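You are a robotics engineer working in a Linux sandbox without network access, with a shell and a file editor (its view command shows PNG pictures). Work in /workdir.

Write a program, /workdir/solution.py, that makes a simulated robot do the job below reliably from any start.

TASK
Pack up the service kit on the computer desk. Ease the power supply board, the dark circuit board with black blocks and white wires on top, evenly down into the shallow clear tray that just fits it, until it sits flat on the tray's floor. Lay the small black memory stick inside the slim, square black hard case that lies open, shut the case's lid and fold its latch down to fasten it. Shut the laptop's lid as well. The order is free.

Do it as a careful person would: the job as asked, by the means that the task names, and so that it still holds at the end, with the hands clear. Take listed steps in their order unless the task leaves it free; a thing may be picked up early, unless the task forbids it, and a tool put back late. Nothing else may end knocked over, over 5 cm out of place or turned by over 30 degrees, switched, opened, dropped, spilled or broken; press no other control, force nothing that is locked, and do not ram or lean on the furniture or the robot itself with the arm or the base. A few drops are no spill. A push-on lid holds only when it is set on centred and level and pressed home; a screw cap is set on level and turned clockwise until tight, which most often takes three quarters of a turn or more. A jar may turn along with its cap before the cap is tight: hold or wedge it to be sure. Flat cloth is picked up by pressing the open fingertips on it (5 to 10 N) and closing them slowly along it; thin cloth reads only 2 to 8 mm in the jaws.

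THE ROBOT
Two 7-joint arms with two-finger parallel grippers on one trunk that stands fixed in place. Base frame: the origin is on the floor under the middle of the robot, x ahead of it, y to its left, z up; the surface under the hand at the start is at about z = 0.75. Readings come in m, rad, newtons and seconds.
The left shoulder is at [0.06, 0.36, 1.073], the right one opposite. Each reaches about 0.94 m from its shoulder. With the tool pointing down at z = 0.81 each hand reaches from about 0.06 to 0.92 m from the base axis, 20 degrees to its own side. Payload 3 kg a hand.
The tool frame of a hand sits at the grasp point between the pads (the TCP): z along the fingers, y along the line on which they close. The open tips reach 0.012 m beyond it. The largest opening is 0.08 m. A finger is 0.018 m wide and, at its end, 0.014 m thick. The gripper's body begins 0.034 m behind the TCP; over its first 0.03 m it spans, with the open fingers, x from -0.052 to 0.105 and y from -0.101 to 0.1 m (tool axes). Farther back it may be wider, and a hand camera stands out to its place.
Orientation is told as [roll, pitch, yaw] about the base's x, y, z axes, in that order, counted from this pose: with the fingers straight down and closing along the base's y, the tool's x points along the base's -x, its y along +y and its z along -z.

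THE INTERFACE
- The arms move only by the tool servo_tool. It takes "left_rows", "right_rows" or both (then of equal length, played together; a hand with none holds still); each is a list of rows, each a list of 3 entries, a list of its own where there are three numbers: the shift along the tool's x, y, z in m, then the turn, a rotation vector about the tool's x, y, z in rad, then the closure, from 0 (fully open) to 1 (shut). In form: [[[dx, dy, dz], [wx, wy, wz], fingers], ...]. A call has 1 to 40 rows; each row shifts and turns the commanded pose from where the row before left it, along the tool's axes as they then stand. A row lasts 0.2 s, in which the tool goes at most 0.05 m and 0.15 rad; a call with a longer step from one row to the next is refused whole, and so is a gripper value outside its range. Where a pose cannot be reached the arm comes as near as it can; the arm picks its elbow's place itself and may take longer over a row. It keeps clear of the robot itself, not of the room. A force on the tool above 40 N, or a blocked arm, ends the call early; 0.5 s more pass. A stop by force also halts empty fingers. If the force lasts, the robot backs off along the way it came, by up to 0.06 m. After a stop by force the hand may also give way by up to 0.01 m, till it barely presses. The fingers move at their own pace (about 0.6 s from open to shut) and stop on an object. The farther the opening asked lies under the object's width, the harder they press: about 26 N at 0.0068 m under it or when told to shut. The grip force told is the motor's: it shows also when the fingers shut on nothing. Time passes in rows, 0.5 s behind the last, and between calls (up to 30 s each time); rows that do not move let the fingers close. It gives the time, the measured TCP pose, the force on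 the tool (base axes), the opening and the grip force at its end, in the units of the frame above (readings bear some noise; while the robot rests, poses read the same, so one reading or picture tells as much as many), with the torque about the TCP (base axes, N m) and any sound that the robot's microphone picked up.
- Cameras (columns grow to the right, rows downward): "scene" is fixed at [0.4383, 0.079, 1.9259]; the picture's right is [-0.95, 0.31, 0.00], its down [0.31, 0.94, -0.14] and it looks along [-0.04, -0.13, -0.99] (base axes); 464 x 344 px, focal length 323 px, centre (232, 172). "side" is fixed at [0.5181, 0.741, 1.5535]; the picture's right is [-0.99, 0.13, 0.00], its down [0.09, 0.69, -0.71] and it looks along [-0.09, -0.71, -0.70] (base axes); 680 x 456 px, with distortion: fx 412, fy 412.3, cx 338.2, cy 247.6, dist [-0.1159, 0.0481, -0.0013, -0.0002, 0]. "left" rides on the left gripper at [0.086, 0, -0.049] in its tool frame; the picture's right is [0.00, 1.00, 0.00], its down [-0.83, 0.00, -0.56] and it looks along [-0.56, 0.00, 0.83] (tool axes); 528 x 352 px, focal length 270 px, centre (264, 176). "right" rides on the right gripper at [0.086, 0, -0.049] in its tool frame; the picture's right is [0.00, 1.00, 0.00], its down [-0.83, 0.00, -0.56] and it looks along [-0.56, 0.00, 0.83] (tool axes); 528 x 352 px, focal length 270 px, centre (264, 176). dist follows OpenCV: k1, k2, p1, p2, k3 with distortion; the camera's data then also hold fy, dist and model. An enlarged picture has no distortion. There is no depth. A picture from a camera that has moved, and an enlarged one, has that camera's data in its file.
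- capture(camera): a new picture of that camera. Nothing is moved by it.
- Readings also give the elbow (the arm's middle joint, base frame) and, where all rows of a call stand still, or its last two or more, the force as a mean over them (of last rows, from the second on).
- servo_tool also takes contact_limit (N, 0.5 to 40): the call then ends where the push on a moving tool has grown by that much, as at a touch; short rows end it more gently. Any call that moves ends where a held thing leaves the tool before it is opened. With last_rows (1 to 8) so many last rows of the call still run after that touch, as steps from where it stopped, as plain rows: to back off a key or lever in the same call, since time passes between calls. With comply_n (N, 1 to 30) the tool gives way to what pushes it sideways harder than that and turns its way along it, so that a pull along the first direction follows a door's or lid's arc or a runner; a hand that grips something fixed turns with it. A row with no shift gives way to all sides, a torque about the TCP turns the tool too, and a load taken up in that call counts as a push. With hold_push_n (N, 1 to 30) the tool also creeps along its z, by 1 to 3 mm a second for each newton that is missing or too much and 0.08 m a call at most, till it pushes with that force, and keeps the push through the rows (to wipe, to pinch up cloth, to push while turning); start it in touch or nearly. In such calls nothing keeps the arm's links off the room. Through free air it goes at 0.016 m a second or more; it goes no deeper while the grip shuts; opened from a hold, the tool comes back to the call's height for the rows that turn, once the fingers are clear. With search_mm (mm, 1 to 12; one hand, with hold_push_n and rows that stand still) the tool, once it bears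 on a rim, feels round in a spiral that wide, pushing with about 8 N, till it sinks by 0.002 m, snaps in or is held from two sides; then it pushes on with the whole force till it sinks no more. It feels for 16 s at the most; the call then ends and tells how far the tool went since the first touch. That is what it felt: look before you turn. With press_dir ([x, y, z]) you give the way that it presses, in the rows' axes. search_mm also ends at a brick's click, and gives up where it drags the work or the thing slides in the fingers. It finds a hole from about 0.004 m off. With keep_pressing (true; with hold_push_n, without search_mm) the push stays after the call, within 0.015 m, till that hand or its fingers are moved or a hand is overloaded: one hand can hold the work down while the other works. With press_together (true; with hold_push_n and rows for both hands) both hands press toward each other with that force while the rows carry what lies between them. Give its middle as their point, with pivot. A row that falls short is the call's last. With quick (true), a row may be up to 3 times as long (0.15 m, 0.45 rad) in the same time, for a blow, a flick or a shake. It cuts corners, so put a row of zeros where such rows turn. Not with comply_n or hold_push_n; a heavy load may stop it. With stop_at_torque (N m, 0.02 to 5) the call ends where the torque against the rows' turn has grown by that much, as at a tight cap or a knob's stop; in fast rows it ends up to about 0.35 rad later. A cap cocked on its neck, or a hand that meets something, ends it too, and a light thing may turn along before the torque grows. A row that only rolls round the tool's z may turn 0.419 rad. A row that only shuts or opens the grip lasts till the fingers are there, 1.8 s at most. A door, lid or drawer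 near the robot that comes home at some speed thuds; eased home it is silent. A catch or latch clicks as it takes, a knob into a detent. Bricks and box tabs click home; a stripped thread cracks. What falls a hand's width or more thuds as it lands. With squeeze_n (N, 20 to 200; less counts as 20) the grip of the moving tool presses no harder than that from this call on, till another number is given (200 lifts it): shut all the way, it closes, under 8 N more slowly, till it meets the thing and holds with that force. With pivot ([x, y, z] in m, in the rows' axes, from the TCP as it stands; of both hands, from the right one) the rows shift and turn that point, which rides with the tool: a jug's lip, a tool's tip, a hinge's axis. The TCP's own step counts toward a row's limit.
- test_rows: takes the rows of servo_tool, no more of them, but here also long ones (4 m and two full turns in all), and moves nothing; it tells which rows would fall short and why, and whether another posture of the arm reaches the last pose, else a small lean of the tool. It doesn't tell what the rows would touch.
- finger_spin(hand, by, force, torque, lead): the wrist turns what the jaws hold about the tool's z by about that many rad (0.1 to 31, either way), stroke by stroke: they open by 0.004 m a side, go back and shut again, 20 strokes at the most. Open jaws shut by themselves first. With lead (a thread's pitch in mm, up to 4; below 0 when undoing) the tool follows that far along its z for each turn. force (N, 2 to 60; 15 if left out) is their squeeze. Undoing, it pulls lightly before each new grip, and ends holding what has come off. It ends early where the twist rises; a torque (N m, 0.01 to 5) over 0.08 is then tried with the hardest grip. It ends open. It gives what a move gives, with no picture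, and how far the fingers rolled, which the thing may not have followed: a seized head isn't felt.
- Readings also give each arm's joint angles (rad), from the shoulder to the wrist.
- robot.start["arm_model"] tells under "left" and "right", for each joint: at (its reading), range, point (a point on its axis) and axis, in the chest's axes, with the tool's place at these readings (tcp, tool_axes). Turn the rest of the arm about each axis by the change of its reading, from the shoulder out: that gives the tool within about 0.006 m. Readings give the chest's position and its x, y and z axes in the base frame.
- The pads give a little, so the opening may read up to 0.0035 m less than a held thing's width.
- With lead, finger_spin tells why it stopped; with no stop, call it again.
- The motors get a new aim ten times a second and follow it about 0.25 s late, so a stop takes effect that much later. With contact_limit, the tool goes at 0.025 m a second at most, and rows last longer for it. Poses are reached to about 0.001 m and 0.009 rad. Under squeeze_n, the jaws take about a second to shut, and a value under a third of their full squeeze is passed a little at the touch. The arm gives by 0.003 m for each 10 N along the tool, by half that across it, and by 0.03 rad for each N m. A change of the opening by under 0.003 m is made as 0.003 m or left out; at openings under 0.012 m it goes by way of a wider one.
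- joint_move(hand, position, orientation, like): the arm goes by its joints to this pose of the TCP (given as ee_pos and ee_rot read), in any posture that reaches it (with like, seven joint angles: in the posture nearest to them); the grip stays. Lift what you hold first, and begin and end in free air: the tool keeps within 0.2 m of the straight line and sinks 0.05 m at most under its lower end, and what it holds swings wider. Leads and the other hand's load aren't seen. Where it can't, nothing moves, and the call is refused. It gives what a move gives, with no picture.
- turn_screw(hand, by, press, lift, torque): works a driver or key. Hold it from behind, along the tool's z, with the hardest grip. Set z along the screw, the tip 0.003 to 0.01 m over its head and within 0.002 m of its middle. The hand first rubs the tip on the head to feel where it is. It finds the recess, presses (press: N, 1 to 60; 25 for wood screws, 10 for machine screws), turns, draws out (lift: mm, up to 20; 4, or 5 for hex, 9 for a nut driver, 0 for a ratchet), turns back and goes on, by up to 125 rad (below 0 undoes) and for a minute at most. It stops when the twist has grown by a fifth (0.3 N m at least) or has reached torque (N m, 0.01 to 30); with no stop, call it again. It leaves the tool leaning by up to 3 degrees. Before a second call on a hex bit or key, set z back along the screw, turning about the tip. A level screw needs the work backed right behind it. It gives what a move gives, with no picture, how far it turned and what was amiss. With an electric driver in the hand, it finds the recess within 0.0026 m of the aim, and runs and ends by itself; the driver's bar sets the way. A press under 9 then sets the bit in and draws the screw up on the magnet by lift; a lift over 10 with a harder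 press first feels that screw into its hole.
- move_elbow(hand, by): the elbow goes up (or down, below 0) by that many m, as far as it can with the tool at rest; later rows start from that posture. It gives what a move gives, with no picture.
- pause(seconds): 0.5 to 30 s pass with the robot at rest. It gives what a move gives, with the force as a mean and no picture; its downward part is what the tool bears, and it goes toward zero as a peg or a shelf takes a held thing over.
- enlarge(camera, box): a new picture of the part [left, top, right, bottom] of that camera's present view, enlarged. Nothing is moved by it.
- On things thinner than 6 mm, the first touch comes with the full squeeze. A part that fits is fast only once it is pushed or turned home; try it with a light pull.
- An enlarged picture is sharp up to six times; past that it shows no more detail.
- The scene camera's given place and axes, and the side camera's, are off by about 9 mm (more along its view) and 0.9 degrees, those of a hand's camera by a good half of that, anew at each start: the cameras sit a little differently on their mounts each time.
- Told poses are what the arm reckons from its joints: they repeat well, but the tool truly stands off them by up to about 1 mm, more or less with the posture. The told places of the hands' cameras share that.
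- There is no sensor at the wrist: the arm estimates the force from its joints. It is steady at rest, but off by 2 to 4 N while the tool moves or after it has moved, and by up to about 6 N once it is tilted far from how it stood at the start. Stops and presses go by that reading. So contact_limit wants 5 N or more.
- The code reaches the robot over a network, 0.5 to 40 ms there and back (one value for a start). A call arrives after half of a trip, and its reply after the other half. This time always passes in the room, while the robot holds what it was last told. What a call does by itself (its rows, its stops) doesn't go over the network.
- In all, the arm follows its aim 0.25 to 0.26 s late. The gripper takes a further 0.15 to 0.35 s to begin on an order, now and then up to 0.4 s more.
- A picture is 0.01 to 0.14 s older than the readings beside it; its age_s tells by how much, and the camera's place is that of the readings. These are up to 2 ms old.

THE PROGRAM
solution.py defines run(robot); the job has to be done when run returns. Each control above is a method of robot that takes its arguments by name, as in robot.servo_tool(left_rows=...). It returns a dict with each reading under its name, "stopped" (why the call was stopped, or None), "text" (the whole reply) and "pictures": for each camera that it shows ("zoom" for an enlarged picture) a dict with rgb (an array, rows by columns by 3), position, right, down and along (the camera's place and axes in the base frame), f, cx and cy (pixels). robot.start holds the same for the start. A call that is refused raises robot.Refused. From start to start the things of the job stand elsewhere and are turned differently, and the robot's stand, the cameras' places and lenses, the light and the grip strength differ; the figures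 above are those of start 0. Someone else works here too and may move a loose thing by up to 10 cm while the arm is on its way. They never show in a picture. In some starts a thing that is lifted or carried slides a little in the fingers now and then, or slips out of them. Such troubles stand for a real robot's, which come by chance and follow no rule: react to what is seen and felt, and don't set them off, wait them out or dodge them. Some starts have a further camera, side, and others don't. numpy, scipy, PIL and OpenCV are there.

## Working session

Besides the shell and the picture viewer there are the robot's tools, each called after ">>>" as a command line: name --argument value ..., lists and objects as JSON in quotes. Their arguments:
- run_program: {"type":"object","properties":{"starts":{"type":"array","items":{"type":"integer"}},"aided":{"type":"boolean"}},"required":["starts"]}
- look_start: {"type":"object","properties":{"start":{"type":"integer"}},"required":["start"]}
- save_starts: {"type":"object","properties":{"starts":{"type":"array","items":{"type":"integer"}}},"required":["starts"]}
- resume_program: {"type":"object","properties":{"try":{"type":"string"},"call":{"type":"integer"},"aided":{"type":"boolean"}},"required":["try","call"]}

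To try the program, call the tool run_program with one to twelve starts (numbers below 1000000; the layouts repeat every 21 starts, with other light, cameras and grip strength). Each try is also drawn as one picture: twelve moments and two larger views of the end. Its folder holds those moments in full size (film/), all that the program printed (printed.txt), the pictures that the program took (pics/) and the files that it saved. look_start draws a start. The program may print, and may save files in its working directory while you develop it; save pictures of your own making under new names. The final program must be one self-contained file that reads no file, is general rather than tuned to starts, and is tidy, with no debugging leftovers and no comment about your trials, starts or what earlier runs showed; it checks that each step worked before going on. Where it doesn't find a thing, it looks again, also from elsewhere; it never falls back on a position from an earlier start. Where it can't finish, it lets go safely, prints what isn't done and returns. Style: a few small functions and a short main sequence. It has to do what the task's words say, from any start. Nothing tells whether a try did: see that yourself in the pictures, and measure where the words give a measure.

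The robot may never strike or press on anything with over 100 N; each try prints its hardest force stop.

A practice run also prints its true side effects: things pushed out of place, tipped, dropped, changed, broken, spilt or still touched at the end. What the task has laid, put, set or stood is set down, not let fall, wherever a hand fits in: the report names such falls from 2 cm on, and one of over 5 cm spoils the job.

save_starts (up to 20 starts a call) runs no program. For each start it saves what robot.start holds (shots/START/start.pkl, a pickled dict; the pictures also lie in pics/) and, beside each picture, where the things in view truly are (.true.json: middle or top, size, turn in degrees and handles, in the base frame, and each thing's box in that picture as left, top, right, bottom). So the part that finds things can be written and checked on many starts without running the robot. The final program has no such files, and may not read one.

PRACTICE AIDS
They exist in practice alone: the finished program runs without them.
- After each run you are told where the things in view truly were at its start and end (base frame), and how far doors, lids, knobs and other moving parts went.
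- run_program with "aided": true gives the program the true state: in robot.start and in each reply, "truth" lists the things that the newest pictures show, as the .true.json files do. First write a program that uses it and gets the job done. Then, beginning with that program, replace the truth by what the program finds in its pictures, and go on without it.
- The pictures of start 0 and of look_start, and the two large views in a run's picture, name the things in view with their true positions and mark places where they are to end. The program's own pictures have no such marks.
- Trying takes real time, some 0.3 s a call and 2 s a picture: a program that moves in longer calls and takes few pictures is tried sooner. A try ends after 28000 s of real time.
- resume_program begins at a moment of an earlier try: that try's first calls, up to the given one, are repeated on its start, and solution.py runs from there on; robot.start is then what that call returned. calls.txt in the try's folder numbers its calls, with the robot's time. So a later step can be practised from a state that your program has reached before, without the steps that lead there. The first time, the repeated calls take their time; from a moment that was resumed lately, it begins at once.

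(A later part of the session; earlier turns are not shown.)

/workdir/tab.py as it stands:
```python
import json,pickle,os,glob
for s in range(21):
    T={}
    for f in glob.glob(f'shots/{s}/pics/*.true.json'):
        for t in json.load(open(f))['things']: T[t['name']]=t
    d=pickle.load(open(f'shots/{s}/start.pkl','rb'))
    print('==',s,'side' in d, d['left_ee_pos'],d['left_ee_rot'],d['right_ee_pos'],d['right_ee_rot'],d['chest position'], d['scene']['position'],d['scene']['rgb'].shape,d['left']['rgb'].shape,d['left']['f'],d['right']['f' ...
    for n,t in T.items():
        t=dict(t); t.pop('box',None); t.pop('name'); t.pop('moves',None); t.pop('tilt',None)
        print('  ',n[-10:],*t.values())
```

```bash
cd /workdir; sed -i "s/d\['scene'\]/d['pictures']['scene']/g; s/d\['left'\]/d['pictures']['left']/g; s/d\['right'\]/d['pictures']['right']/g; s/'side' in d,/'side' in d['pictures'],/" tab.py; python3 tab.py
```

```text
== 0 True [0.3343, 0.0304, 1.1608] [0.0, 0.0, 0.0] [0.4645, -0.3268, 1.2152] [0.0, 0.0, 0.0] [-0.0001, -0.0001, 1.0731] [0.4383 0.079  1.9259] (344, 464, 3) (352, 528, 3) 269.8 269.8
   pply board [0.439, -0.379, 0.774] [0.13, 0.09, 0.048] 148.0 [0.75, 0.798]
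   parts tray [0.764, -0.266, 0.754] [0.144, 0.104] 86.0
   mory stick [0.47, 0.388, 0.754] [0.018, 0.062, 0.009] 137.0 [0.75, 0.759]
   ool wallet [0.519, -0.187, 0.761] [0.13, 0.136, 0.022] 119.0 [0.75, 0.772]
   wallet lid [0.437, -0.233, 0.834] [[0.398, -0.208, 0.896]] [0.49, -0.87, 0.0] [0.459, -0.22, 0.773] 110.0 [0.0, 110.0]
   llet latch [0.413, -0.246, 0.905] [[0.41, -0.247, 0.913]] [0.49, -0.87, 0.0] [0.417, -0.244, 0.898] 80.0 [0.0, 80.0]
   laptop lid [0.67, 0.1, 0.887] [[0.691, 0.1, 0.995]] [0.0, 1.0, 0.0] [0.649, 0.1, 0.775] 101.0 [0.0, 125.0]
== 1 True [0.3345, 0.0369, 1.1811] [0.002, 0.001, 0.002] [0.5014, -0.3403, 1.2043] [0.0, 0.0, 0.0] [0.0001, 0.0, 1.073] [0.5358 0.0604 1.9016] (344, 464, 3) (352, 528, 3) 269.8 269.8
   pply board [0.42, -0.428, 0.774] [0.13, 0.09, 0.048] -161.0 [0.75, 0.798]
   parts tray [0.674, -0.29, 0.754] [0.144, 0.104] -102.0
   mory stick [0.471, 0.342, 0.754] [0.018, 0.062, 0.009] -75.0 [0.75, 0.759]
   ool wallet [0.363, -0.181, 0.761] [0.13, 0.136, 0.022] 155.0 [0.75, 0.772]
   wallet lid [0.323, -0.266, 0.834] [[0.277, -0.269, 0.896]] [0.9, -0.43, 0.0] [0.334, -0.243, 0.773] 110.0 [0.0, 110.0]
   llet latch [0.311, -0.291, 0.905] [[0.31, -0.293, 0.913]] [0.9, -0.43, 0.0] [0.313, -0.287, 0.898] 80.0 [0.0, 80.0]
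   laptop lid [0.62, 0.15, 0.887] [[0.641, 0.15, 0.995]] [0.0, 1.0, 0.0] [0.599, 0.15, 0.775] 101.0 [0.0, 125.0]
   t of notes [0.705, 0.181, 1.334] [[0.782, 0.076, 1.341], [0.782, 0.286, 1.341], [0.641, 0.286, 1.3], [0.641, 0.076, 1.3]] 1.342 [[0.641, 0.286, 1.3], [0.641, 0.076, 1.3], [0.782, 0.076, 1.341], [0.782, 0.286, 1.341]] 0.92
== 2 True [0.4713, 0.1169, 1.1952] [0.0, 0.0, 0.0] [0.4483, -0.3377, 1.1756] [0.002, 0.002, 0.0] [-0.0, 0.0, 1.0727] [ 0.777  -0.2632  1.9825] (344, 464, 3) (352, 528, 3) 269.8 269.8
   pply board [0.512, -0.443, 0.774] [0.13, 0.09, 0.048] 125.0 [0.75, 0.798]
   parts tray [0.688, -0.528, 0.754] [0.144, 0.104] -112.0
   mory stick [0.431, 0.376, 0.754] [0.018, 0.062, 0.009] -12.0 [0.75, 0.759]
   ool wallet [0.535, -0.226, 0.761] [0.13, 0.136, 0.022] 9.0 [0.75, 0.772]
   wallet lid [0.521, -0.133, 0.834] [[0.558, -0.105, 0.896]] [-0.99, -0.15, 0.0] [0.525, -0.159, 0.773] 110.0 [0.0, 110.0]
   llet latch [0.517, -0.106, 0.905] [[0.517, -0.103, 0.913]] [-0.99, -0.15, 0.0] [0.518, -0.111, 0.898] 80.0 [0.0, 80.0]
   laptop lid [0.67, 0.1, 0.887] [[0.691, 0.1, 0.995]] [0.0, 1.0, 0.0] [0.649, 0.1, 0.775] 101.0 [0.0, 125.0]
   t of notes [0.755, 0.131, 1.334] [[0.832, 0.026, 1.341], [0.832, 0.236, 1.341], [0.691, 0.236, 1.3], [0.691, 0.026, 1.3]] 1.342 [[0.691, 0.236, 1.3], [0.691, 0.026, 1.3], [0.832, 0.026, 1.341], [0.832, 0.236, 1.341]] 0.92
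   oil bottle [0.79, 0.2, 1.176] [0.04, 0.04, 0.11] -90.0 [1.121, 1.231]
   able pouch [0.848, 0.043, 1.178] [0.111, 0.135, 0.115] -90.0 [1.121, 1.236]
   washer tin [0.79, 0.24, 0.976] [0.062, 0.062, 0.06] -90.0 [0.946, 1.006]
   acquer can [0.775, -0.018, 1.449] [0.052, 0.052, 0.217] -140.0 [1.341, 1.558]
   cream box [0.83, 0.06, 0.981] [0.16, 0.12, 0.07] -90.0 [0.946, 1.016]
   k box file [0.865, -0.065, 1.216] [0.06, 0.22, 0.19] -90.0 [1.121, 1.311]
   laptop [0.544, 0.1, 0.761] [0.335, 0.252, 0.022] -90.0 [0.75, 0.771]
== 3 True [0.4991, 0.1743, 1.1549] [0.002, -0.001, -0.002] [0.5456, -0.4025, 1.1577] [-0.001, 0.0, -0.002] [0.0001, 0.0001, 1.0731] [0.5666 0.09   1.9093] (344, 464, 3) (352, 528, 3) 269.8 269.8
   pply board [0.653, -0.424, 0.774] [0.13, 0.09, 0.048] 9.0 [0.75, 0.798]
   parts tray [0.78, -0.203, 0.754] [0.144, 0.104] 40.0
   mory stick [0.566, 0.436, 0.754] [0.018, 0.062, 0.009] -73.0 [0.75, 0.759]
   ool wallet [0.555, -0.171, 0.761] [0.13, 0.136, 0.022] -95.0 [0.75, 0.772]
   wallet lid [0.648, -0.179, 0.834] [[0.667, -0.22, 0.896]] [0.08, 1.0, 0.0] [0.623, -0.177, 0.773] 110.0 [0.0, 110.0]
   llet latch [0.676, -0.181, 0.905] [[0.678, -0.181, 0.913]] [0.08, 1.0, 0.0] [0.671, -0.181, 0.898] 80.0 [0.0, 80.0]
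   laptop lid [0.77, 0.15, 0.887] [[0.791, 0.15, 0.995]] [0.0, 1.0, 0.0] [0.749, 0.15, 0.775] 101.0 [0.0, 125.0]
   t of notes [0.855, 0.181, 1.334] [[0.932, 0.076, 1.341], [0.932, 0.286, 1.341], [0.791, 0.286, 1.3], [0.791, 0.076, 1.3]] 1.342 [[0.791, 0.286, 1.3], [0.791, 0.076, 1.3], [0.932, 0.076, 1.341], [0.932, 0.286, 1.341]] 0.92
   oil bottle [0.89, 0.25, 1.176] [0.04, 0.04, 0.11] -90.0 [1.121, 1.231]
   laptop [0.644, 0.15, 0.761] [0.335, 0.252, 0.022] -90.0 [0.75, 0.771]
    white cap [0.555, 0.338, 0.757] [0.01, 0.01, 0.014] -90.0 [0.75, 0.764]
   washer tin [0.89, 0.29, 0.976] [0.062, 0.062, 0.06] -90.0 [0.946, 1.006]
   able pouch [0.948, 0.093, 1.178] [0.111, 0.135, 0.115] -90.0 [1.121, 1.236]
== 4 True [0.4815, 0.0598, 1.2277] [0.0, -0.002, 0.0] [0.5685, -0.3403, 1.2034] [0.0, -0.001, -0.002] [-0.0, -0.0, 1.0729] [ 0.7607 -0.032   1.9812] (344, 464, 3) (352, 528, 3) 269.8 269.8
   pply board [0.479, -0.334, 0.774] [0.13, 0.09, 0.048] 53.0 [0.75, 0.798]
   parts tray [0.697, -0.389, 0.754] [0.144, 0.104] -110.0
   mory stick [0.436, 0.422, 0.754] [0.018, 0.062, 0.009] -85.0 [0.75, 0.759]
   ool wallet [0.437, -0.151, 0.761] [0.13, 0.136, 0.022] 177.0 [0.75, 0.772]
   wallet lid [0.433, -0.245, 0.834] [[0.392, -0.265, 0.896]] [1.0, -0.05, 0.0] [0.434, -0.219, 0.773] 110.0 [0.0, 110.0]
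   llet latch [0.431, -0.272, 0.905] [[0.431, -0.275, 0.913]] [1.0, -0.05, 0.0] [0.432, -0.268, 0.898] 80.0 [0.0, 80.0]
   laptop lid [0.67, 0.15, 0.887] [[0.691, 0.15, 0.995]] [0.0, 1.0, 0.0] [0.649, 0.15, 0.775] 101.0 [0.0, 125.0]
   t of notes [0.755, 0.181, 1.334] [[0.832, 0.076, 1.341], [0.832, 0.286, 1.341], [0.691, 0.286, 1.3], [0.691, 0.076, 1.3]] 1.342 [[0.691, 0.286, 1.3], [0.691, 0.076, 1.3], [0.832, 0.076, 1.341], [0.832, 0.286, 1.341]] 0.92
   able pouch [0.848, 0.093, 1.178] [0.111, 0.135, 0.115] -90.0 [1.121, 1.236]
   oil bottle [0.79, 0.25, 1.176] [0.04, 0.04, 0.11] -90.0 [1.121, 1.231]
   acquer can [0.775, 0.032, 1.449] [0.052, 0.052, 0.217] -140.0 [1.341, 1.558]
   k box file [0.865, -0.015, 1.216] [0.06, 0.22, 0.19] -90.0 [1.121, 1.311]
   lue bottle [0.77, 0.322, 1.156] [0.018, 0.018, 0.07] -90.0 [1.121, 1.191]
   cream box [0.83, 0.11, 0.981] [0.16, 0.12, 0.07] -90.0 [0.946, 1.016]
   ll speaker [0.86, -0.014, 1.021] [0.06, 0.2, 0.15] -90.0 [0.946, 1.096]
   emover can [0.871, 0.141, 1.431] [0.062, 0.062, 0.18] -130.0 [1.341, 1.521]
== 5 True [0.5788, -0.0153, 1.1318] [0.0, 0.0, 0.0] [0.5044, -0.4347, 1.1272] [0.0, 0.0, 0.0] [0.0, 0.0001, 1.0728] [0.7598 0.0543 2.1747] (344, 464, 3) (352, 528, 3) 269.8 269.8
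   pply board [0.622, -0.578, 0.774] [0.13, 0.09, 0.048] 173.0 [0.75, 0.798]
   parts tray [0.83, -0.284, 0.754] [0.144, 0.104] 145.0
   mory stick [0.519, 0.103, 0.754] [0.018, 0.062, 0.009] 157.0 [0.75, 0.759]
   ool wallet [0.597, -0.364, 0.761] [0.13, 0.136, 0.022] 129.0 [0.75, 0.772]
   wallet lid [0.523, -0.422, 0.834] [[0.481, -0.405, 0.896]] [0.62, -0.78, 0.0] [0.543, -0.406, 0.773] 110.0 [0.0, 110.0]
   llet latch [0.502, -0.439, 0.905] [[0.5, -0.441, 0.913]] [0.62, -0.78, 0.0] [0.505, -0.437, 0.898] 80.0 [0.0, 80.0]
   laptop lid [0.82, 0.05, 0.887] [[0.841, 0.05, 0.995]] [0.0, 1.0, 0.0] [0.799, 0.05, 0.775] 101.0 [0.0, 125.0]
   laptop [0.694, 0.05, 0.761] [0.335, 0.252, 0.022] -90.0 [0.75, 0.771]
   t of notes [0.905, 0.081, 1.334] [[0.982, -0.024, 1.341], [0.982, 0.186, 1.341], [0.841, 0.186, 1.3], [0.841, -0.024, 1.3]] 1.342 [[0.841, 0.186, 1.3], [0.841, -0.024, 1.3], [0.982, -0.024, 1.341], [0.982, 0.186, 1.341]] 0.92
   cream box [0.98, 0.01, 0.981] [0.16, 0.12, 0.07] -90.0 [0.946, 1.016]
   washer tin [0.94, 0.19, 0.976] [0.062, 0.062, 0.06] -90.0 [0.946, 1.006]
== 6 True [0.5392, 0.1441, 1.1503] [0.0, 0.004, 0.002] [0.5494, -0.3012, 1.1274] [0.0, 0.0, 0.0] [0.0, -0.0001, 1.073] [0.5573 0.1347 1.8827] (344, 464, 3) (352, 528, 3) 269.8 269.8
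   pply board [0.412, -0.405, 0.774] [0.13, 0.09, 0.048] 36.0 [0.75, 0.798]
   parts tray [0.66, -0.337, 0.754] [0.144, 0.104] -120.0
   mory stick [0.521, 0.342, 0.754] [0.018, 0.062, 0.009] -75.0 [0.75, 0.759]
   ool wallet [0.521, -0.14, 0.761] [0.13, 0.136, 0.022] -151.0 [0.75, 0.772]
   wallet lid [0.566, -0.222, 0.834] [[0.542, -0.261, 0.896]] [0.87, 0.48, 0.0] [0.554, -0.2, 0.773] 110.0 [0.0, 110.0]
   llet latch [0.58, -0.246, 0.905] [[0.581, -0.249, 0.913]] [0.87, 0.48, 0.0] [0.578, -0.242, 0.898] 80.0 [0.0, 80.0]
   laptop lid [0.67, 0.15, 0.887] [[0.691, 0.15, 0.995]] [0.0, 1.0, 0.0] [0.649, 0.15, 0.775] 101.0 [0.0, 125.0]
   oil bottle [0.79, 0.25, 1.176] [0.04, 0.04, 0.11] -90.0 [1.121, 1.231]
   t of notes [0.755, 0.181, 1.334] [[0.832, 0.076, 1.341], [0.832, 0.286, 1.341], [0.691, 0.286, 1.3], [0.691, 0.076, 1.3]] 1.342 [[0.691, 0.286, 1.3], [0.691, 0.076, 1.3], [0.832, 0.076, 1.341], [0.832, 0.286, 1.341]] 0.92
   lue bottle [0.77, 0.322, 1.156] [0.018, 0.018, 0.07] -90.0 [1.121, 1.191]
   able pouch [0.848, 0.093, 1.178] [0.111, 0.135, 0.115] -90.0 [1.121, 1.236]
   washer tin [0.79, 0.29, 0.976] [0.062, 0.062, 0.06] -90.0 [0.946, 1.006]
   cream box [0.83, 0.11, 0.981] [0.16, 0.12, 0.07] -90.0 [0.946, 1.016]
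   k box file [0.865, -0.015, 1.216] [0.06, 0.22, 0.19] -90.0 [1.121, 1.311]
   ll speaker [0.86, -0.014, 1.021] [0.06, 0.2, 0.15] -90.0 [0.946, 1.096]
   parts tray [0.66, -0.337, 0.762] [0.15, 0.11, 0.024] -120.0 [0.75, 0.774]
== 7 True [0.5814, 0.095, 1.2299] [0.0, 0.0, 0.0] [0.474, -0.4352, 1.1536] [0.002, 0.0, -0.002] [-0.0, -0.0001, 1.0729] [0.7142 0.0589 2.0126] (344, 464, 3) (352, 528, 3) 269.8 269.8
   pply board [0.459, -0.478, 0.774] [0.13, 0.09, 0.048] -110.0 [0.75, 0.798]
   parts tray [0.733, -0.466, 0.754] [0.144, 0.104] -123.0
   mory stick [0.47, 0.38, 0.754] [0.018, 0.062, 0.009] 149.0 [0.75, 0.759]
   ool wallet [0.73, -0.24, 0.761] [0.13, 0.136, 0.022] -107.0 [0.75, 0.772]
   wallet lid [0.82, -0.267, 0.834] [[0.83, -0.312, 0.896]] [0.29, 0.96, 0.0] [0.795, -0.26, 0.773] 110.0 [0.0, 110.0]
   llet latch [0.846, -0.275, 0.905] [[0.849, -0.276, 0.913]] [0.29, 0.96, 0.0] [0.842, -0.274, 0.898] 80.0 [0.0, 80.0]
   laptop lid [0.72, 0.1, 0.887] [[0.741, 0.1, 0.995]] [0.0, 1.0, 0.0] [0.699, 0.1, 0.775] 101.0 [0.0, 125.0]
   t of notes [0.805, 0.131, 1.334] [[0.882, 0.026, 1.341], [0.882, 0.236, 1.341], [0.741, 0.236, 1.3], [0.741, 0.026, 1.3]] 1.342 [[0.741, 0.236, 1.3], [0.741, 0.026, 1.3], [0.882, 0.026, 1.341], [0.882, 0.236, 1.341]] 0.92
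   oil bottle [0.84, 0.2, 1.176] [0.04, 0.04, 0.11] -90.0 [1.121, 1.231]
   lue bottle [0.82, 0.272, 1.156] [0.018, 0.018, 0.07] -90.0 [1.121, 1.191]
   able pouch [0.898, 0.043, 1.178] [0.111, 0.135, 0.115] -90.0 [1.121, 1.236]
   acquer can [0.825, -0.018, 1.449] [0.052, 0.052, 0.217] -140.0 [1.341, 1.558]
   k box file [0.915, -0.065, 1.216] [0.06, 0.22, 0.19] -90.0 [1.121, 1.311]
   washer tin [0.84, 0.24, 0.976] [0.062, 0.062, 0.06] -90.0 [0.946, 1.006]
   cream box [0.88, 0.06, 0.981] [0.16, 0.12, 0.07] -90.0 [0.946, 1.016]
   emover can [0.921, 0.091, 1.431] [0.062, 0.062, 0.18] -130.0 [1.341, 1.521]
== 8 True [0.4817, 0.1847, 1.1551] [0.0, 0.001, 0.0] [0.4524, -0.3076, 1.1758] [0.0, 0.0, -0.001] [-0.0002, -0.0, 1.073] [0.6369 0.1176 2.2584] (344, 464, 3) (352, 528, 3) 269.8 269.8
   pply board [0.402, -0.19, 0.774] [0.13, 0.09, 0.048] -49.0 [0.75, 0.798]
   parts tray [0.476, -0.411, 0.754] [0.144, 0.104] 124.0
   mory stick [0.38, 0.414, 0.754] [0.018, 0.062, 0.009] -58.0 [0.75, 0.759]
   ool wallet [0.64, -0.194, 0.761] [0.13, 0.136, 0.022] -4.0 [0.75, 0.772]
   wallet lid [0.646, -0.101, 0.834] [[0.688, -0.081, 0.896]] [-1.0, 0.07, 0.0] [0.644, -0.126, 0.773] 110.0 [0.0, 110.0]
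   llet latch [0.648, -0.073, 0.905] [[0.648, -0.07, 0.913]] [-1.0, 0.07, 0.0] [0.648, -0.078, 0.898] 80.0 [0.0, 80.0]
   laptop lid [0.62, 0.15, 0.887] [[0.641, 0.15, 0.995]] [0.0, 1.0, 0.0] [0.599, 0.15, 0.775] 101.0 [0.0, 125.0]
   oil bottle [0.74, 0.25, 1.176] [0.04, 0.04, 0.11] -90.0 [1.121, 1.231]
   lue bottle [0.72, 0.322, 1.156] [0.018, 0.018, 0.07] -90.0 [1.121, 1.191]
   t of notes [0.705, 0.181, 1.334] [[0.782, 0.076, 1.341], [0.782, 0.286, 1.341], [0.641, 0.286, 1.3], [0.641, 0.076, 1.3]] 1.342 [[0.641, 0.286, 1.3], [0.641, 0.076, 1.3], [0.782, 0.076, 1.341], [0.782, 0.286, 1.341]] 0.92
   able pouch [0.798, 0.093, 1.178] [0.111, 0.135, 0.115] -90.0 [1.121, 1.236]
   washer tin [0.74, 0.29, 0.976] [0.062, 0.062, 0.06] -90.0 [0.946, 1.006]
   cream box [0.78, 0.11, 0.981] [0.16, 0.12, 0.07] -90.0 [0.946, 1.016]
   k box file [0.815, -0.015, 1.216] [0.06, 0.22, 0.19] -90.0 [1.121, 1.311]
   laptop [0.494, 0.15, 0.761] [0.335, 0.252, 0.022] -90.0 [0.75, 0.771]
   ll speaker [0.81, -0.014, 1.021] [0.06, 0.2, 0.15] -90.0 [0.946, 1.096]
== 9 True [0.5433, 0.0837, 1.1828] [0.0, 0.0, -0.002] [0.443, -0.3483, 1.1934] [0.0, 0.0, 0.0] [-0.0, 0.0002, 1.073] [ 0.6035 -0.3382  1.8834] (344, 464, 3) (352, 528, 3) 269.8 269.8
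   pply board [0.516, -0.49, 0.774] [0.13, 0.09, 0.048] -124.0 [0.75, 0.798]
   parts tray [0.772, -0.217, 0.754] [0.144, 0.104] 156.0
   mory stick [0.425, 0.253, 0.754] [0.018, 0.062, 0.009] 3.0 [0.75, 0.759]
   ool wallet [0.519, -0.178, 0.761] [0.13, 0.136, 0.022] -102.0 [0.75, 0.772]
   wallet lid [0.611, -0.197, 0.834] [[0.624, -0.241, 0.896]] [0.21, 0.98, 0.0] [0.585, -0.192, 0.773] 110.0 [0.0, 110.0]
   llet latch [0.637, -0.203, 0.905] [[0.64, -0.204, 0.913]] [0.21, 0.98, 0.0] [0.633, -0.202, 0.898] 80.0 [0.0, 80.0]
   laptop lid [0.72, 0.15, 0.887] [[0.741, 0.15, 0.995]] [0.0, 1.0, 0.0] [0.699, 0.15, 0.775] 101.0 [0.0, 125.0]
   t of notes [0.805, 0.181, 1.334] [[0.882, 0.076, 1.341], [0.882, 0.286, 1.341], [0.741, 0.286, 1.3], [0.741, 0.076, 1.3]] 1.342 [[0.741, 0.286, 1.3], [0.741, 0.076, 1.3], [0.882, 0.076, 1.341], [0.882, 0.286, 1.341]] 0.92
   oil bottle [0.84, 0.25, 1.176] [0.04, 0.04, 0.11] -90.0 [1.121, 1.231]
   able pouch [0.899, 0.093, 1.178] [0.111, 0.135, 0.115] -90.0 [1.121, 1.236]
   lue bottle [0.82, 0.322, 1.156] [0.018, 0.018, 0.07] -90.0 [1.121, 1.191]
   k box file [0.915, -0.015, 1.216] [0.06, 0.22, 0.19] -90.0 [1.121, 1.311]
   acquer can [0.825, 0.032, 1.449] [0.052, 0.052, 0.217] -140.0 [1.341, 1.558]
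   cream box [0.88, 0.11, 0.981] [0.16, 0.12, 0.07] -90.0 [0.946, 1.016]
   ll speaker [0.91, -0.014, 1.021] [0.06, 0.2, 0.15] -90.0 [0.946, 1.096]
   washer tin [0.84, 0.29, 0.976] [0.062, 0.062, 0.06] -90.0 [0.946, 1.006]
== 10 True [0.5225, 0.0898, 1.2222] [0.0, 0.0, 0.0] [0.5381, -0.339, 1.1449] [0.0, 0.002, 0.0] [-0.0001, 0.0001, 1.0729] [ 0.5935 -0.0833  1.9451] (344, 464, 3) (352, 528, 3) 269.8 269.8
   pply board [0.411, -0.372, 0.774] [0.13, 0.09, 0.048] -140.0 [0.75, 0.798]
   parts tray [0.681, -0.426, 0.754] [0.144, 0.104] 154.0
   mory stick [0.371, 0.203, 0.754] [0.018, 0.062, 0.009] -15.0 [0.75, 0.759]
   ool wallet [0.612, -0.167, 0.761] [0.13, 0.136, 0.022] 21.0 [0.75, 0.772]
   wallet lid [0.578, -0.079, 0.834] [[0.608, -0.044, 0.896]] [-0.93, -0.36, 0.0] [0.587, -0.103, 0.773] 110.0 [0.0, 110.0]
< truncated lines 151-162 >
...012] (344, 464, 3) (352, 528, 3) 269.8 269.8
   pply board [0.444, -0.507, 0.774] [0.13, 0.09, 0.048] -25.0 [0.75, 0.798]
   parts tray [0.658, -0.431, 0.754] [0.144, 0.104] -67.0
   mory stick [0.44, 0.368, 0.754] [0.018, 0.062, 0.009] 112.0 [0.75, 0.759]
   ool wallet [0.452, -0.329, 0.761] [0.13, 0.136, 0.022] -136.0 [0.75, 0.772]
   wallet lid [0.516, -0.396, 0.834] [[0.502, -0.44, 0.896]] [0.73, 0.69, 0.0] [0.498, -0.378, 0.773] 110.0 [0.0, 110.0]
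   llet latch [0.535, -0.416, 0.905] [[0.537, -0.418, 0.913]] [0.73, 0.69, 0.0] [0.532, -0.413, 0.898] 80.0 [0.0, 80.0]
   laptop lid [0.67, 0.1, 0.887] [[0.691, 0.1, 0.995]] [0.0, 1.0, 0.0] [0.649, 0.1, 0.775] 101.0 [0.0, 125.0]
== 12 True [0.5678, 0.1168, 1.2069] [0.0, 0.0, 0.0] [0.469, -0.3182, 1.15] [0.0, 0.0, -0.002] [-0.0002, 0.0001, 1.0728] [ 0.6352 -0.2173  1.8499] (344, 464, 3) (352, 528, 3) 269.8 269.8
   pply board [0.502, -0.361, 0.774] [0.13, 0.09, 0.048] -117.0 [0.75, 0.798]
   parts tray [0.704, -0.251, 0.754] [0.144, 0.104] -102.0
   mory stick [0.409, 0.223, 0.754] [0.018, 0.062, 0.009] 3.0 [0.75, 0.759]
   ool wallet [0.471, -0.162, 0.761] [0.13, 0.136, 0.022] 99.0 [0.75, 0.772]
   wallet lid [0.379, -0.176, 0.834] [[0.35, -0.141, 0.896]] [0.16, -0.99, 0.0] [0.404, -0.172, 0.773] 110.0 [0.0, 110.0]
   llet latch [0.351, -0.181, 0.905] [[0.349, -0.181, 0.913]] [0.16, -0.99, 0.0] [0.356, -0.18, 0.898] 80.0 [0.0, 80.0]
   laptop lid [0.72, 0.15, 0.887] [[0.741, 0.15, 0.995]] [0.0, 1.0, 0.0] [0.699, 0.15, 0.775] 101.0 [0.0, 125.0]
   t of notes [0.805, 0.181, 1.334] [[0.882, 0.076, 1.341], [0.882, 0.286, 1.341], [0.741, 0.286, 1.3], [0.741, 0.076, 1.3]] 1.342 [[0.741, 0.286, 1.3], [0.741, 0.076, 1.3], [0.882, 0.076, 1.341], [0.882, 0.286, 1.341]] 0.92
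   oil bottle [0.84, 0.25, 1.176] [0.04, 0.04, 0.11] -90.0 [1.121, 1.231]
   able pouch [0.898, 0.093, 1.178] [0.111, 0.135, 0.115] -90.0 [1.121, 1.236]
   lue bottle [0.82, 0.322, 1.156] [0.018, 0.018, 0.07] -90.0 [1.121, 1.191]
   acquer can [0.825, 0.032, 1.449] [0.052, 0.052, 0.217] -140.0 [1.341, 1.558]
   k box file [0.915, -0.015, 1.216] [0.06, 0.22, 0.19] -90.0 [1.121, 1.311]
   cream box [0.88, 0.11, 0.981] [0.16, 0.12, 0.07] -90.0 [0.946, 1.016]
   washer tin [0.84, 0.29, 0.976] [0.062, 0.062, 0.06] -90.0 [0.946, 1.006]
   ll speaker [0.91, -0.014, 1.021] [0.06, 0.2, 0.15] -90.0 [0.946, 1.096]
== 13 True [0.6279, 0.1435, 1.1989] [0.0, 0.0, 0.0] [0.5698, -0.3798, 1.2086] [0.0, 0.0, 0.0] [0.0001, 0.0001, 1.0732] [ 0.2866 -0.1233  1.8834] (344, 464, 3) (352, 528, 3) 269.8 269.8
   pply board [0.446, -0.427, 0.774] [0.13, 0.09, 0.048] -102.0 [0.75, 0.798]
   parts tray [0.695, -0.3, 0.754] [0.144, 0.104] -8.0
   mory stick [0.382, 0.303, 0.754] [0.018, 0.062, 0.009] 171.0 [0.75, 0.759]
   ool wallet [0.459, -0.237, 0.761] [0.13, 0.136, 0.022] -14.0 [0.75, 0.772]
   wallet lid [0.481, -0.146, 0.834] [[0.525, -0.134, 0.896]] [-0.97, 0.24, 0.0] [0.475, -0.171, 0.773] 110.0 [0.0, 110.0]
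   llet latch [0.487, -0.119, 0.905] [[0.488, -0.117, 0.913]] [-0.97, 0.24, 0.0] [0.486, -0.124, 0.898] 80.0 [0.0, 80.0]
   laptop lid [0.67, 0.15, 0.887] [[0.691, 0.15, 0.995]] [0.0, 1.0, 0.0] [0.649, 0.15, 0.775] 101.0 [0.0, 125.0]
   t of notes [0.755, 0.181, 1.334] [[0.832, 0.076, 1.341], [0.832, 0.286, 1.341], [0.691, 0.286, 1.3], [0.691, 0.076, 1.3]] 1.342 [[0.691, 0.286, 1.3], [0.691, 0.076, 1.3], [0.832, 0.076, 1.341], [0.832, 0.286, 1.341]] 0.92
   oil bottle [0.79, 0.25, 1.176] [0.04, 0.04, 0.11] -90.0 [1.121, 1.231]
   able pouch [0.848, 0.093, 1.178] [0.111, 0.135, 0.115] -90.0 [1.121, 1.236]
   lue bottle [0.77, 0.322, 1.156] [0.018, 0.018, 0.07] -90.0 [1.121, 1.191]
   k box file [0.865, -0.015, 1.216] [0.06, 0.22, 0.19] -90.0 [1.121, 1.311]
   cream box [0.83, 0.11, 0.981] [0.16, 0.12, 0.07] -90.0 [0.946, 1.016]
   washer tin [0.79, 0.29, 0.976] [0.062, 0.062, 0.06] -90.0 [0.946, 1.006]
   acquer can [0.775, 0.032, 1.449] [0.052, 0.052, 0.217] -140.0 [1.341, 1.558]
   emover can [0.871, 0.141, 1.431] [0.062, 0.062, 0.18] -130.0 [1.341, 1.521]
== 14 True [0.6002, 0.1428, 1.1407] [0.0, 0.0, 0.0] [0.559, -0.3997, 1.1703] [0.0, 0.0, 0.0] [0.0001, 0.0001, 1.073] [ 0.8359 -0.2488  2.1923] (344, 464, 3) (352, 528, 3) 269.8 269.8
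   pply board [0.546, -0.479, 0.774] [0.13, 0.09, 0.048] -100.0 [0.75, 0.798]
   parts tray [0.681, -0.19, 0.754] [0.144, 0.104] 16.0
   mory stick [0.571, 0.342, 0.754] [0.018, 0.062, 0.009] -75.0 [0.75, 0.759]
   ool wallet [0.485, -0.195, 0.761] [0.13, 0.136, 0.022] -129.0 [0.75, 0.772]
   wallet lid [0.558, -0.254, 0.834] [[0.551, -0.299, 0.896]] [0.63, 0.78, 0.0] [0.538, -0.237, 0.773] 110.0 [0.0, 110.0]
   llet latch [0.58, -0.271, 0.905] [[0.582, -0.273, 0.913]] [0.63, 0.78, 0.0] [0.576, -0.268, 0.898] 80.0 [0.0, 80.0]
   laptop lid [0.72, 0.15, 0.887] [[0.741, 0.15, 0.995]] [0.0, 1.0, 0.0] [0.699, 0.15, 0.775] 101.0 [0.0, 125.0]
   oil bottle [0.84, 0.25, 1.176] [0.04, 0.04, 0.11] -90.0 [1.121, 1.231]
   lue bottle [0.82, 0.322, 1.156] [0.018, 0.018, 0.07] -90.0 [1.121, 1.191]
   t of notes [0.805, 0.181, 1.334] [[0.882, 0.076, 1.341], [0.882, 0.286, 1.341], [0.741, 0.286, 1.3], [0.741, 0.076, 1.3]] 1.342 [[0.741, 0.286, 1.3], [0.741, 0.076, 1.3], [0.882, 0.076, 1.341], [0.882, 0.286, 1.341]] 0.92
   able pouch [0.898, 0.093, 1.178] [0.111, 0.135, 0.115] -90.0 [1.121, 1.236]
   cream box [0.88, 0.11, 0.981] [0.16, 0.12, 0.07] -90.0 [0.946, 1.016]
   washer tin [0.84, 0.29, 0.976] [0.062, 0.062, 0.06] -90.0 [0.946, 1.006]
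   k box file [0.915, -0.015, 1.216] [0.06, 0.22, 0.19] -90.0 [1.121, 1.311]
   ll speaker [0.91, -0.014, 1.021] [0.06, 0.2, 0.15] -90.0 [0.946, 1.096]
   laptop [0.594, 0.15, 0.761] [0.335, 0.252, 0.022] -90.0 [0.75, 0.771]
== 15 True [0.3352, 0.028, 1.1379] [-0.002, 0.0, 0.0] [0.4326, -0.3008, 1.1341] [-0.002, 0.0, 0.0] [-0.0, -0.0001, 1.073] [ 0.7046 -0.0763  1.9772] (344, 464, 3) (352, 528, 3) 269.8 269.8
   pply board [0.445, -0.411, 0.774] [0.13, 0.09, 0.048] 16.0 [0.75, 0.798]
   parts tray [0.684, -0.485, 0.754] [0.144, 0.104] -63.0
   mory stick [0.496, 0.374, 0.754] [0.018, 0.062, 0.009] 131.0 [0.75, 0.759]
   ool wallet [0.424, -0.246, 0.761] [0.13, 0.136, 0.022] 7.0 [0.75, 0.772]
   wallet lid [0.413, -0.153, 0.834] [[0.45, -0.126, 0.896]] [-0.99, -0.12, 0.0] [0.416, -0.179, 0.773] 110.0 [0.0, 110.0]
   llet latch [0.41, -0.126, 0.905] [[0.41, -0.123, 0.913]] [-0.99, -0.12, 0.0] [0.41, -0.13, 0.898] 80.0 [0.0, 80.0]
   laptop lid [0.67, 0.1, 0.887] [[0.691, 0.1, 0.995]] [0.0, 1.0, 0.0] [0.649, 0.1, 0.775] 101.0 [0.0, 125.0]
   laptop [0.544, 0.1, 0.761] [0.335, 0.252, 0.022] -90.0 [0.75, 0.771]
== 16 True [0.5952, 0.0751, 1.2184] [0.0, 0.0, 0.0] [0.4368, -0.3702, 1.1883] [0.0, 0.002, 0.0] [-0.0001, -0.0, 1.0729] [ 0.6556 -0.4281  1.9217] (344, 464, 3) (352, 528, 3) 269.8 269.8
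   pply board [0.728, -0.221, 0.774] [0.13, 0.09, 0.048] 112.0 [0.75, 0.798]
   parts tray [0.699, -0.447, 0.754] [0.144, 0.104] 63.0
   mory stick [0.422, 0.271, 0.754] [0.018, 0.062, 0.009] -36.0 [0.75, 0.759]
   ool wallet [0.48, -0.222, 0.761] [0.13, 0.136, 0.022] 130.0 [0.75, 0.772]
   wallet lid [0.408, -0.282, 0.834] [[0.365, -0.266, 0.896]] [0.65, -0.76, 0.0] [0.428, -0.266, 0.773] 110.0 [0.0, 110.0]
   llet latch [0.387, -0.3, 0.905] [[0.385, -0.302, 0.913]] [0.65, -0.76, 0.0] [0.391, -0.297, 0.898] 80.0 [0.0, 80.0]
   laptop lid [0.72, 0.15, 0.887] [[0.741, 0.15, 0.995]] [0.0, 1.0, 0.0] [0.699, 0.15, 0.775] 101.0 [0.0, 125.0]
   t of notes [0.805, 0.181, 1.334] [[0.882, 0.076, 1.341], [0.882, 0.286, 1.341], [0.741, 0.286, 1.3], [0.741, 0.076, 1.3]] 1.342 [[0.741, 0.286, 1.3], [0.741, 0.076, 1.3], [0.882, 0.076, 1.341], [0.882, 0.286, 1.341]] 0.92
   able pouch [0.898, 0.093, 1.178] [0.111, 0.135, 0.115] -90.0 [1.121, 1.236]
   oil bottle [0.84, 0.25, 1.176] [0.04, 0.04, 0.11] -90.0 [1.121, 1.231]
   acquer can [0.825, 0.032, 1.449] [0.052, 0.052, 0.217] -140.0 [1.341, 1.558]
   k box file [0.915, -0.015, 1.216] [0.06, 0.22, 0.19] -90.0 [1.121, 1.311]
   lue bottle [0.82, 0.322, 1.156] [0.018, 0.018, 0.07] -90.0 [1.121, 1.191]
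   cream box [0.88, 0.11, 0.981] [0.16, 0.12, 0.07] -90.0 [0.946, 1.016]
   ll speaker [0.91, -0.014, 1.021] [0.06, 0.2, 0.15] -90.0 [0.946, 1.096]
   emover can [0.921, 0.141, 1.431] [0.062, 0.062, 0.18] -130.0 [1.341, 1.521]
== 17 True [0.6681, 0.1912, 1.1403] [0.0, 0.0, 0.0] [0.5214, -0.385, 1.1617] [0.0, 0.0, -0.002] [0.0001, -0.0001, 1.073] [ 0.498  -0.0409  2.0236] (344, 464, 3) (352, 528, 3) 269.8 269.8
   pply board [0.551, -0.348, 0.774] [0.13, 0.09, 0.048] -136.0 [0.75, 0.798]
   parts tray [0.803, -0.471, 0.754] [0.144, 0.104] -118.0
   mory stick [0.564, 0.44, 0.754] [0.018, 0.062, 0.009] 116.0 [0.75, 0.759]
   ool wallet [0.742, -0.25, 0.761] [0.13, 0.136, 0.022] 9.0 [0.75, 0.772]
   wallet lid [0.727, -0.158, 0.834] [[0.763, -0.129, 0.896]] [-0.99, -0.16, 0.0] [0.731, -0.183, 0.773] 110.0 [0.0, 110.0]
   llet latch [0.723, -0.13, 0.905] [[0.722, -0.128, 0.913]] [-0.99, -0.16, 0.0] [0.723, -0.135, 0.898] 80.0 [0.0, 80.0]
   laptop lid [0.77, 0.15, 0.887] [[0.791, 0.15, 0.995]] [0.0, 1.0, 0.0] [0.749, 0.15, 0.775] 101.0 [0.0, 125.0]
   oil bottle [0.89, 0.25, 1.176] [0.04, 0.04, 0.11] -90.0 [1.121, 1.231]
   lue bottle [0.87, 0.322, 1.156] [0.018, 0.018, 0.07] -90.0 [1.121, 1.191]
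   t of notes [0.855, 0.181, 1.334] [[0.932, 0.076, 1.341], [0.932, 0.286, 1.341], [0.791, 0.286, 1.3], [0.791, 0.076, 1.3]] 1.342 [[0.791, 0.286, 1.3], [0.791, 0.076, 1.3], [0.932, 0.076, 1.341], [0.932, 0.286, 1.341]] 0.92
   able pouch [0.948, 0.093, 1.178] [0.111, 0.135, 0.115] -90.0 [1.121, 1.236]
   washer tin [0.89, 0.29, 0.976] [0.062, 0.062, 0.06] -90.0 [0.946, 1.006]
   cream box [0.93, 0.11, 0.981] [0.16, 0.12, 0.07] -90.0 [0.946, 1.016]
   k box file [0.965, -0.015, 1.216] [0.06, 0.22, 0.19] -90.0 [1.121, 1.311]
   ll speaker [0.96, -0.014, 1.021] [0.06, 0.2, 0.15] -90.0 [0.946, 1.096]
   laptop [0.644, 0.15, 0.761] [0.335, 0.252, 0.022] -90.0 [0.75, 0.771]
== 18 True [0.6633, 0.1904, 1.2181] [0.0, 0.0, 0.0] [0.5949, -0.3422, 1.1597] [0.0, 0.0, 0.0] [0.0001, -0.0, 1.073] [0.6841 0.1365 2.0073] (344, 464, 3) (352, 528, 3) 269.8 269.8
   pply board [0.514, -0.439, 0.774] [0.13, 0.09, 0.048] -81.0 [0.75, 0.798]
   parts tray [0.742, -0.438, 0.754] [0.144, 0.104] -162.0
   mory stick [0.524, 0.425, 0.754] [0.018, 0.062, 0.009] -66.0 [0.75, 0.759]
   ool wallet [0.602, -0.118, 0.761] [0.13, 0.136, 0.022] -180.0 [0.75, 0.772]
   wallet lid [0.602, -0.212, 0.834] [[0.562, -0.234, 0.896]] [1.0, 0.0, 0.0] [0.602, -0.186, 0.773] 110.0 [0.0, 110.0]
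   llet latch [0.602, -0.239, 0.905] [[0.602, -0.242, 0.913]] [1.0, 0.0, 0.0] [0.602, -0.235, 0.898] 80.0 [0.0, 80.0]
   laptop lid [0.72, 0.15, 0.887] [[0.741, 0.15, 0.995]] [0.0, 1.0, 0.0] [0.699, 0.15, 0.775] 101.0 [0.0, 125.0]
   t of notes [0.805, 0.181, 1.334] [[0.882, 0.076, 1.341], [0.882, 0.286, 1.341], [0.741, 0.286, 1.3], [0.741, 0.076, 1.3]] 1.342 [[0.741, 0.286, 1.3], [0.741, 0.076, 1.3], [0.882, 0.076, 1.341], [0.882, 0.286, 1.341]] 0.92
   oil bottle [0.84, 0.25, 1.176] [0.04, 0.04, 0.11] -90.0 [1.121, 1.231]
   lue bottle [0.82, 0.322, 1.156] [0.018, 0.018, 0.07] -90.0 [1.121, 1.191]
   able pouch [0.899, 0.093, 1.178] [0.111, 0.135, 0.115] -90.0 [1.121, 1.236]
   washer tin [0.84, 0.29, 0.976] [0.062, 0.062, 0.06] -90.0 [0.946, 1.006]
   acquer can [0.825, 0.032, 1.449] [0.052, 0.052, 0.217] -140.0 [1.341, 1.558]
   k box file [0.915, -0.015, 1.216] [0.06, 0.22, 0.19] -90.0 [1.121, 1.311]
   cream box [0.88, 0.11, 0.981] [0.16, 0.12, 0.07] -90.0 [0.946, 1.016]
   emover can [0.921, 0.141, 1.431] [0.062, 0.062, 0.18] -130.0 [1.341, 1.521]
== 19 True [0.5919, 0.1229, 1.2343] [0.0, 0.0, 0.0] [0.6221, -0.3098, 1.1827] [0.0, 0.0, -0.002] [-0.0001, 0.0, 1.0729] [0.5955 0.1031 1.9322] (344, 464, 3) (352, 528, 3) 269.8 269.8
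   pply board [0.691, -0.384, 0.774] [0.13, 0.09, 0.048] -180.0 [0.75, 0.798]
   parts tray [0.731, -0.201, 0.754] [0.144, 0.104] 51.0
   mory stick [0.489, 0.365, 0.754] [0.018, 0.062, 0.009] 128.0 [0.75, 0.759]
   ool wallet [0.486, -0.156, 0.761] [0.13, 0.136, 0.022] 5.0 [0.75, 0.772]
   wallet lid [0.478, -0.063, 0.834] [[0.517, -0.037, 0.896]] [-1.0, -0.08, 0.0] [0.481, -0.088, 0.773] 110.0 [0.0, 110.0]
   llet latch [0.476, -0.035, 0.905] [[0.476, -0.033, 0.913]] [-1.0, -0.08, 0.0] [0.477, -0.04, 0.898] 80.0 [0.0, 80.0]
   laptop lid [0.72, 0.1, 0.887] [[0.741, 0.1, 0.995]] [0.0, 1.0, 0.0] [0.699, 0.1, 0.775] 101.0 [0.0, 125.0]
   t of notes [0.805, 0.131, 1.334] [[0.882, 0.026, 1.341], [0.882, 0.236, 1.341], [0.741, 0.236, 1.3], [0.741, 0.026, 1.3]] 1.342 [[0.741, 0.236, 1.3], [0.741, 0.026, 1.3], [0.882, 0.026, 1.341], [0.882, 0.236, 1.341]] 0.92
   oil bottle [0.84, 0.2, 1.176] [0.04, 0.04, 0.11] -90.0 [1.121, 1.231]
   lue bottle [0.82, 0.272, 1.156] [0.018, 0.018, 0.07] -90.0 [1.121, 1.191]
   able pouch [0.898, 0.043, 1.178] [0.111, 0.135, 0.115] -90.0 [1.121, 1.236]
   acquer can [0.825, -0.018, 1.449] [0.052, 0.052, 0.217] -140.0 [1.341, 1.558]
   k box file [0.915, -0.065, 1.216] [0.06, 0.22, 0.19] -90.0 [1.121, 1.311]
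   washer tin [0.84, 0.24, 0.976] [0.062, 0.062, 0.06] -90.0 [0.946, 1.006]
   emover can [0.921, 0.091, 1.431] [0.062, 0.062, 0.18] -130.0 [1.341, 1.521]
   cream box [0.88, 0.06, 0.981] [0.16, 0.12, 0.07] -90.0 [0.946, 1.016]
== 20 True [0.5634, 0.1234, 1.1336] [0.0, 0.0, -0.002] [0.5139, -0.2818, 1.1583] [0.0, 0.0, -0.002] [0.0002, -0.0002, 1.0729] [ 0.0657 -0.0761  1.814 ] (344, 464, 3) (352, 528, 3) 269.8 269.8
   pply board [0.444, -0.441, 0.774] [0.13, 0.09, 0.048] 47.0 [0.75, 0.798]
   parts tray [0.623, -0.196, 0.754] [0.144, 0.104] 114.0
   mory stick [0.471, 0.341, 0.754] [0.018, 0.062, 0.009] -75.0 [0.75, 0.759]
   ool wallet [0.393, -0.119, 0.761] [0.13, 0.136, 0.022] -82.0 [0.75, 0.772]
   wallet lid [0.486, -0.106, 0.834] [[0.513, -0.143, 0.896]] [-0.14, 0.99, 0.0] [0.46, -0.11, 0.773] 110.0 [0.0, 110.0]
   llet latch [0.513, -0.103, 0.905] [[0.516, -0.102, 0.913]] [-0.14, 0.99, 0.0] [0.509, -0.103, 0.898] 80.0 [0.0, 80.0]
   laptop lid [0.62, 0.15, 0.887] [[0.641, 0.15, 0.995]] [0.0, 1.0, 0.0] [0.599, 0.15, 0.775] 101.0 [0.0, 125.0]
   oil bottle [0.74, 0.25, 1.176] [0.04, 0.04, 0.11] -90.0 [1.121, 1.231]
   able pouch [0.799, 0.093, 1.178] [0.111, 0.135, 0.115] -90.0 [1.121, 1.236]
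   t of notes [0.705, 0.181, 1.334] [[0.782, 0.076, 1.341], [0.782, 0.286, 1.341], [0.641, 0.286, 1.3], [0.641, 0.076, 1.3]] 1.342 [[0.641, 0.286, 1.3], [0.641, 0.076, 1.3], [0.782, 0.076, 1.341], [0.782, 0.286, 1.341]] 0.92
   lue bottle [0.72, 0.322, 1.156] [0.018, 0.018, 0.07] -90.0 [1.121, 1.191]
   cream box [0.78, 0.11, 0.981] [0.16, 0.12, 0.07] -90.0 [0.946, 1.016]
   washer tin [0.74, 0.29, 0.976] [0.062, 0.062, 0.06] -90.0 [0.946, 1.006]
   k box file [0.815, -0.015, 1.216] [0.06, 0.22, 0.19] -90.0 [1.121, 1.311]
   ll speaker [0.81, -0.014, 1.021] [0.06, 0.2, 0.15] -90.0 [0.946, 1.096]
   acquer can [0.725, 0.032, 1.449] [0.052, 0.052, 0.217] -140.0 [1.341, 1.558]
```

```bash
cd /workdir; mkdir -p v; cat > mont.py <<'E'
import sys,cv2,numpy as np
def mont(files,out,cols=3,scale=1.0,gamma=1.0,labels=None):
    ims=[]
    for i,f in enumerate(files):
        im=cv2.imread(f) if isinstance(f,str) else f
        if gamma!=1: im=(255*(im/255.)**gamma).astype(np.uint8)
        im=cv2.resize(im,None,fx=scale,fy=scale,interpolation=cv2.INTER_AREA if scale<1 else cv2.INTER_CUBIC)
        lab=labels[i] if labels else (f.replace('/pics','')[-28:] if isinstance(f,str) else str(i))
        cv2.putText(im,str(lab),(3,12),0,0.4,(0,255,255),1)
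        ims.append(im)
    h=max(i.shape[0] for i in ims);w=max(i.shape[1] for i in ims)
    rows=(len(ims)+cols-1)//cols
    M=np.zeros((rows*h,cols*w,3),np.uint8)
    for k,i in enumerate(ims): M[k//cols*h:k//cols*h+i.shape[0],k%cols*w:k%cols*w+i.shape[1]]=i
    cv2.imwrite(out,M)
if __name__=='__main__':
    mont(sys.argv[5:],sys.argv[1],int(sys.argv[2]),float(sys.argv[3]),float(sys.argv[4]))
E
python3 mont.py v/a.png 3 1 0.7 shots/{1,2,3,4,5,6,7,8,9}/pics/000_right.png; python3 mont.py v/b.png 3 1 0.7 shots/{1,2,3,4,5,6,7,8,9}/pics/000_scene.png;  python3 mont.py v/c.png 3 0.75 0.7 shots/{1,2,3,4,5,6,7,8,9}/pics/000_side.png
```

```text
(no output)
```

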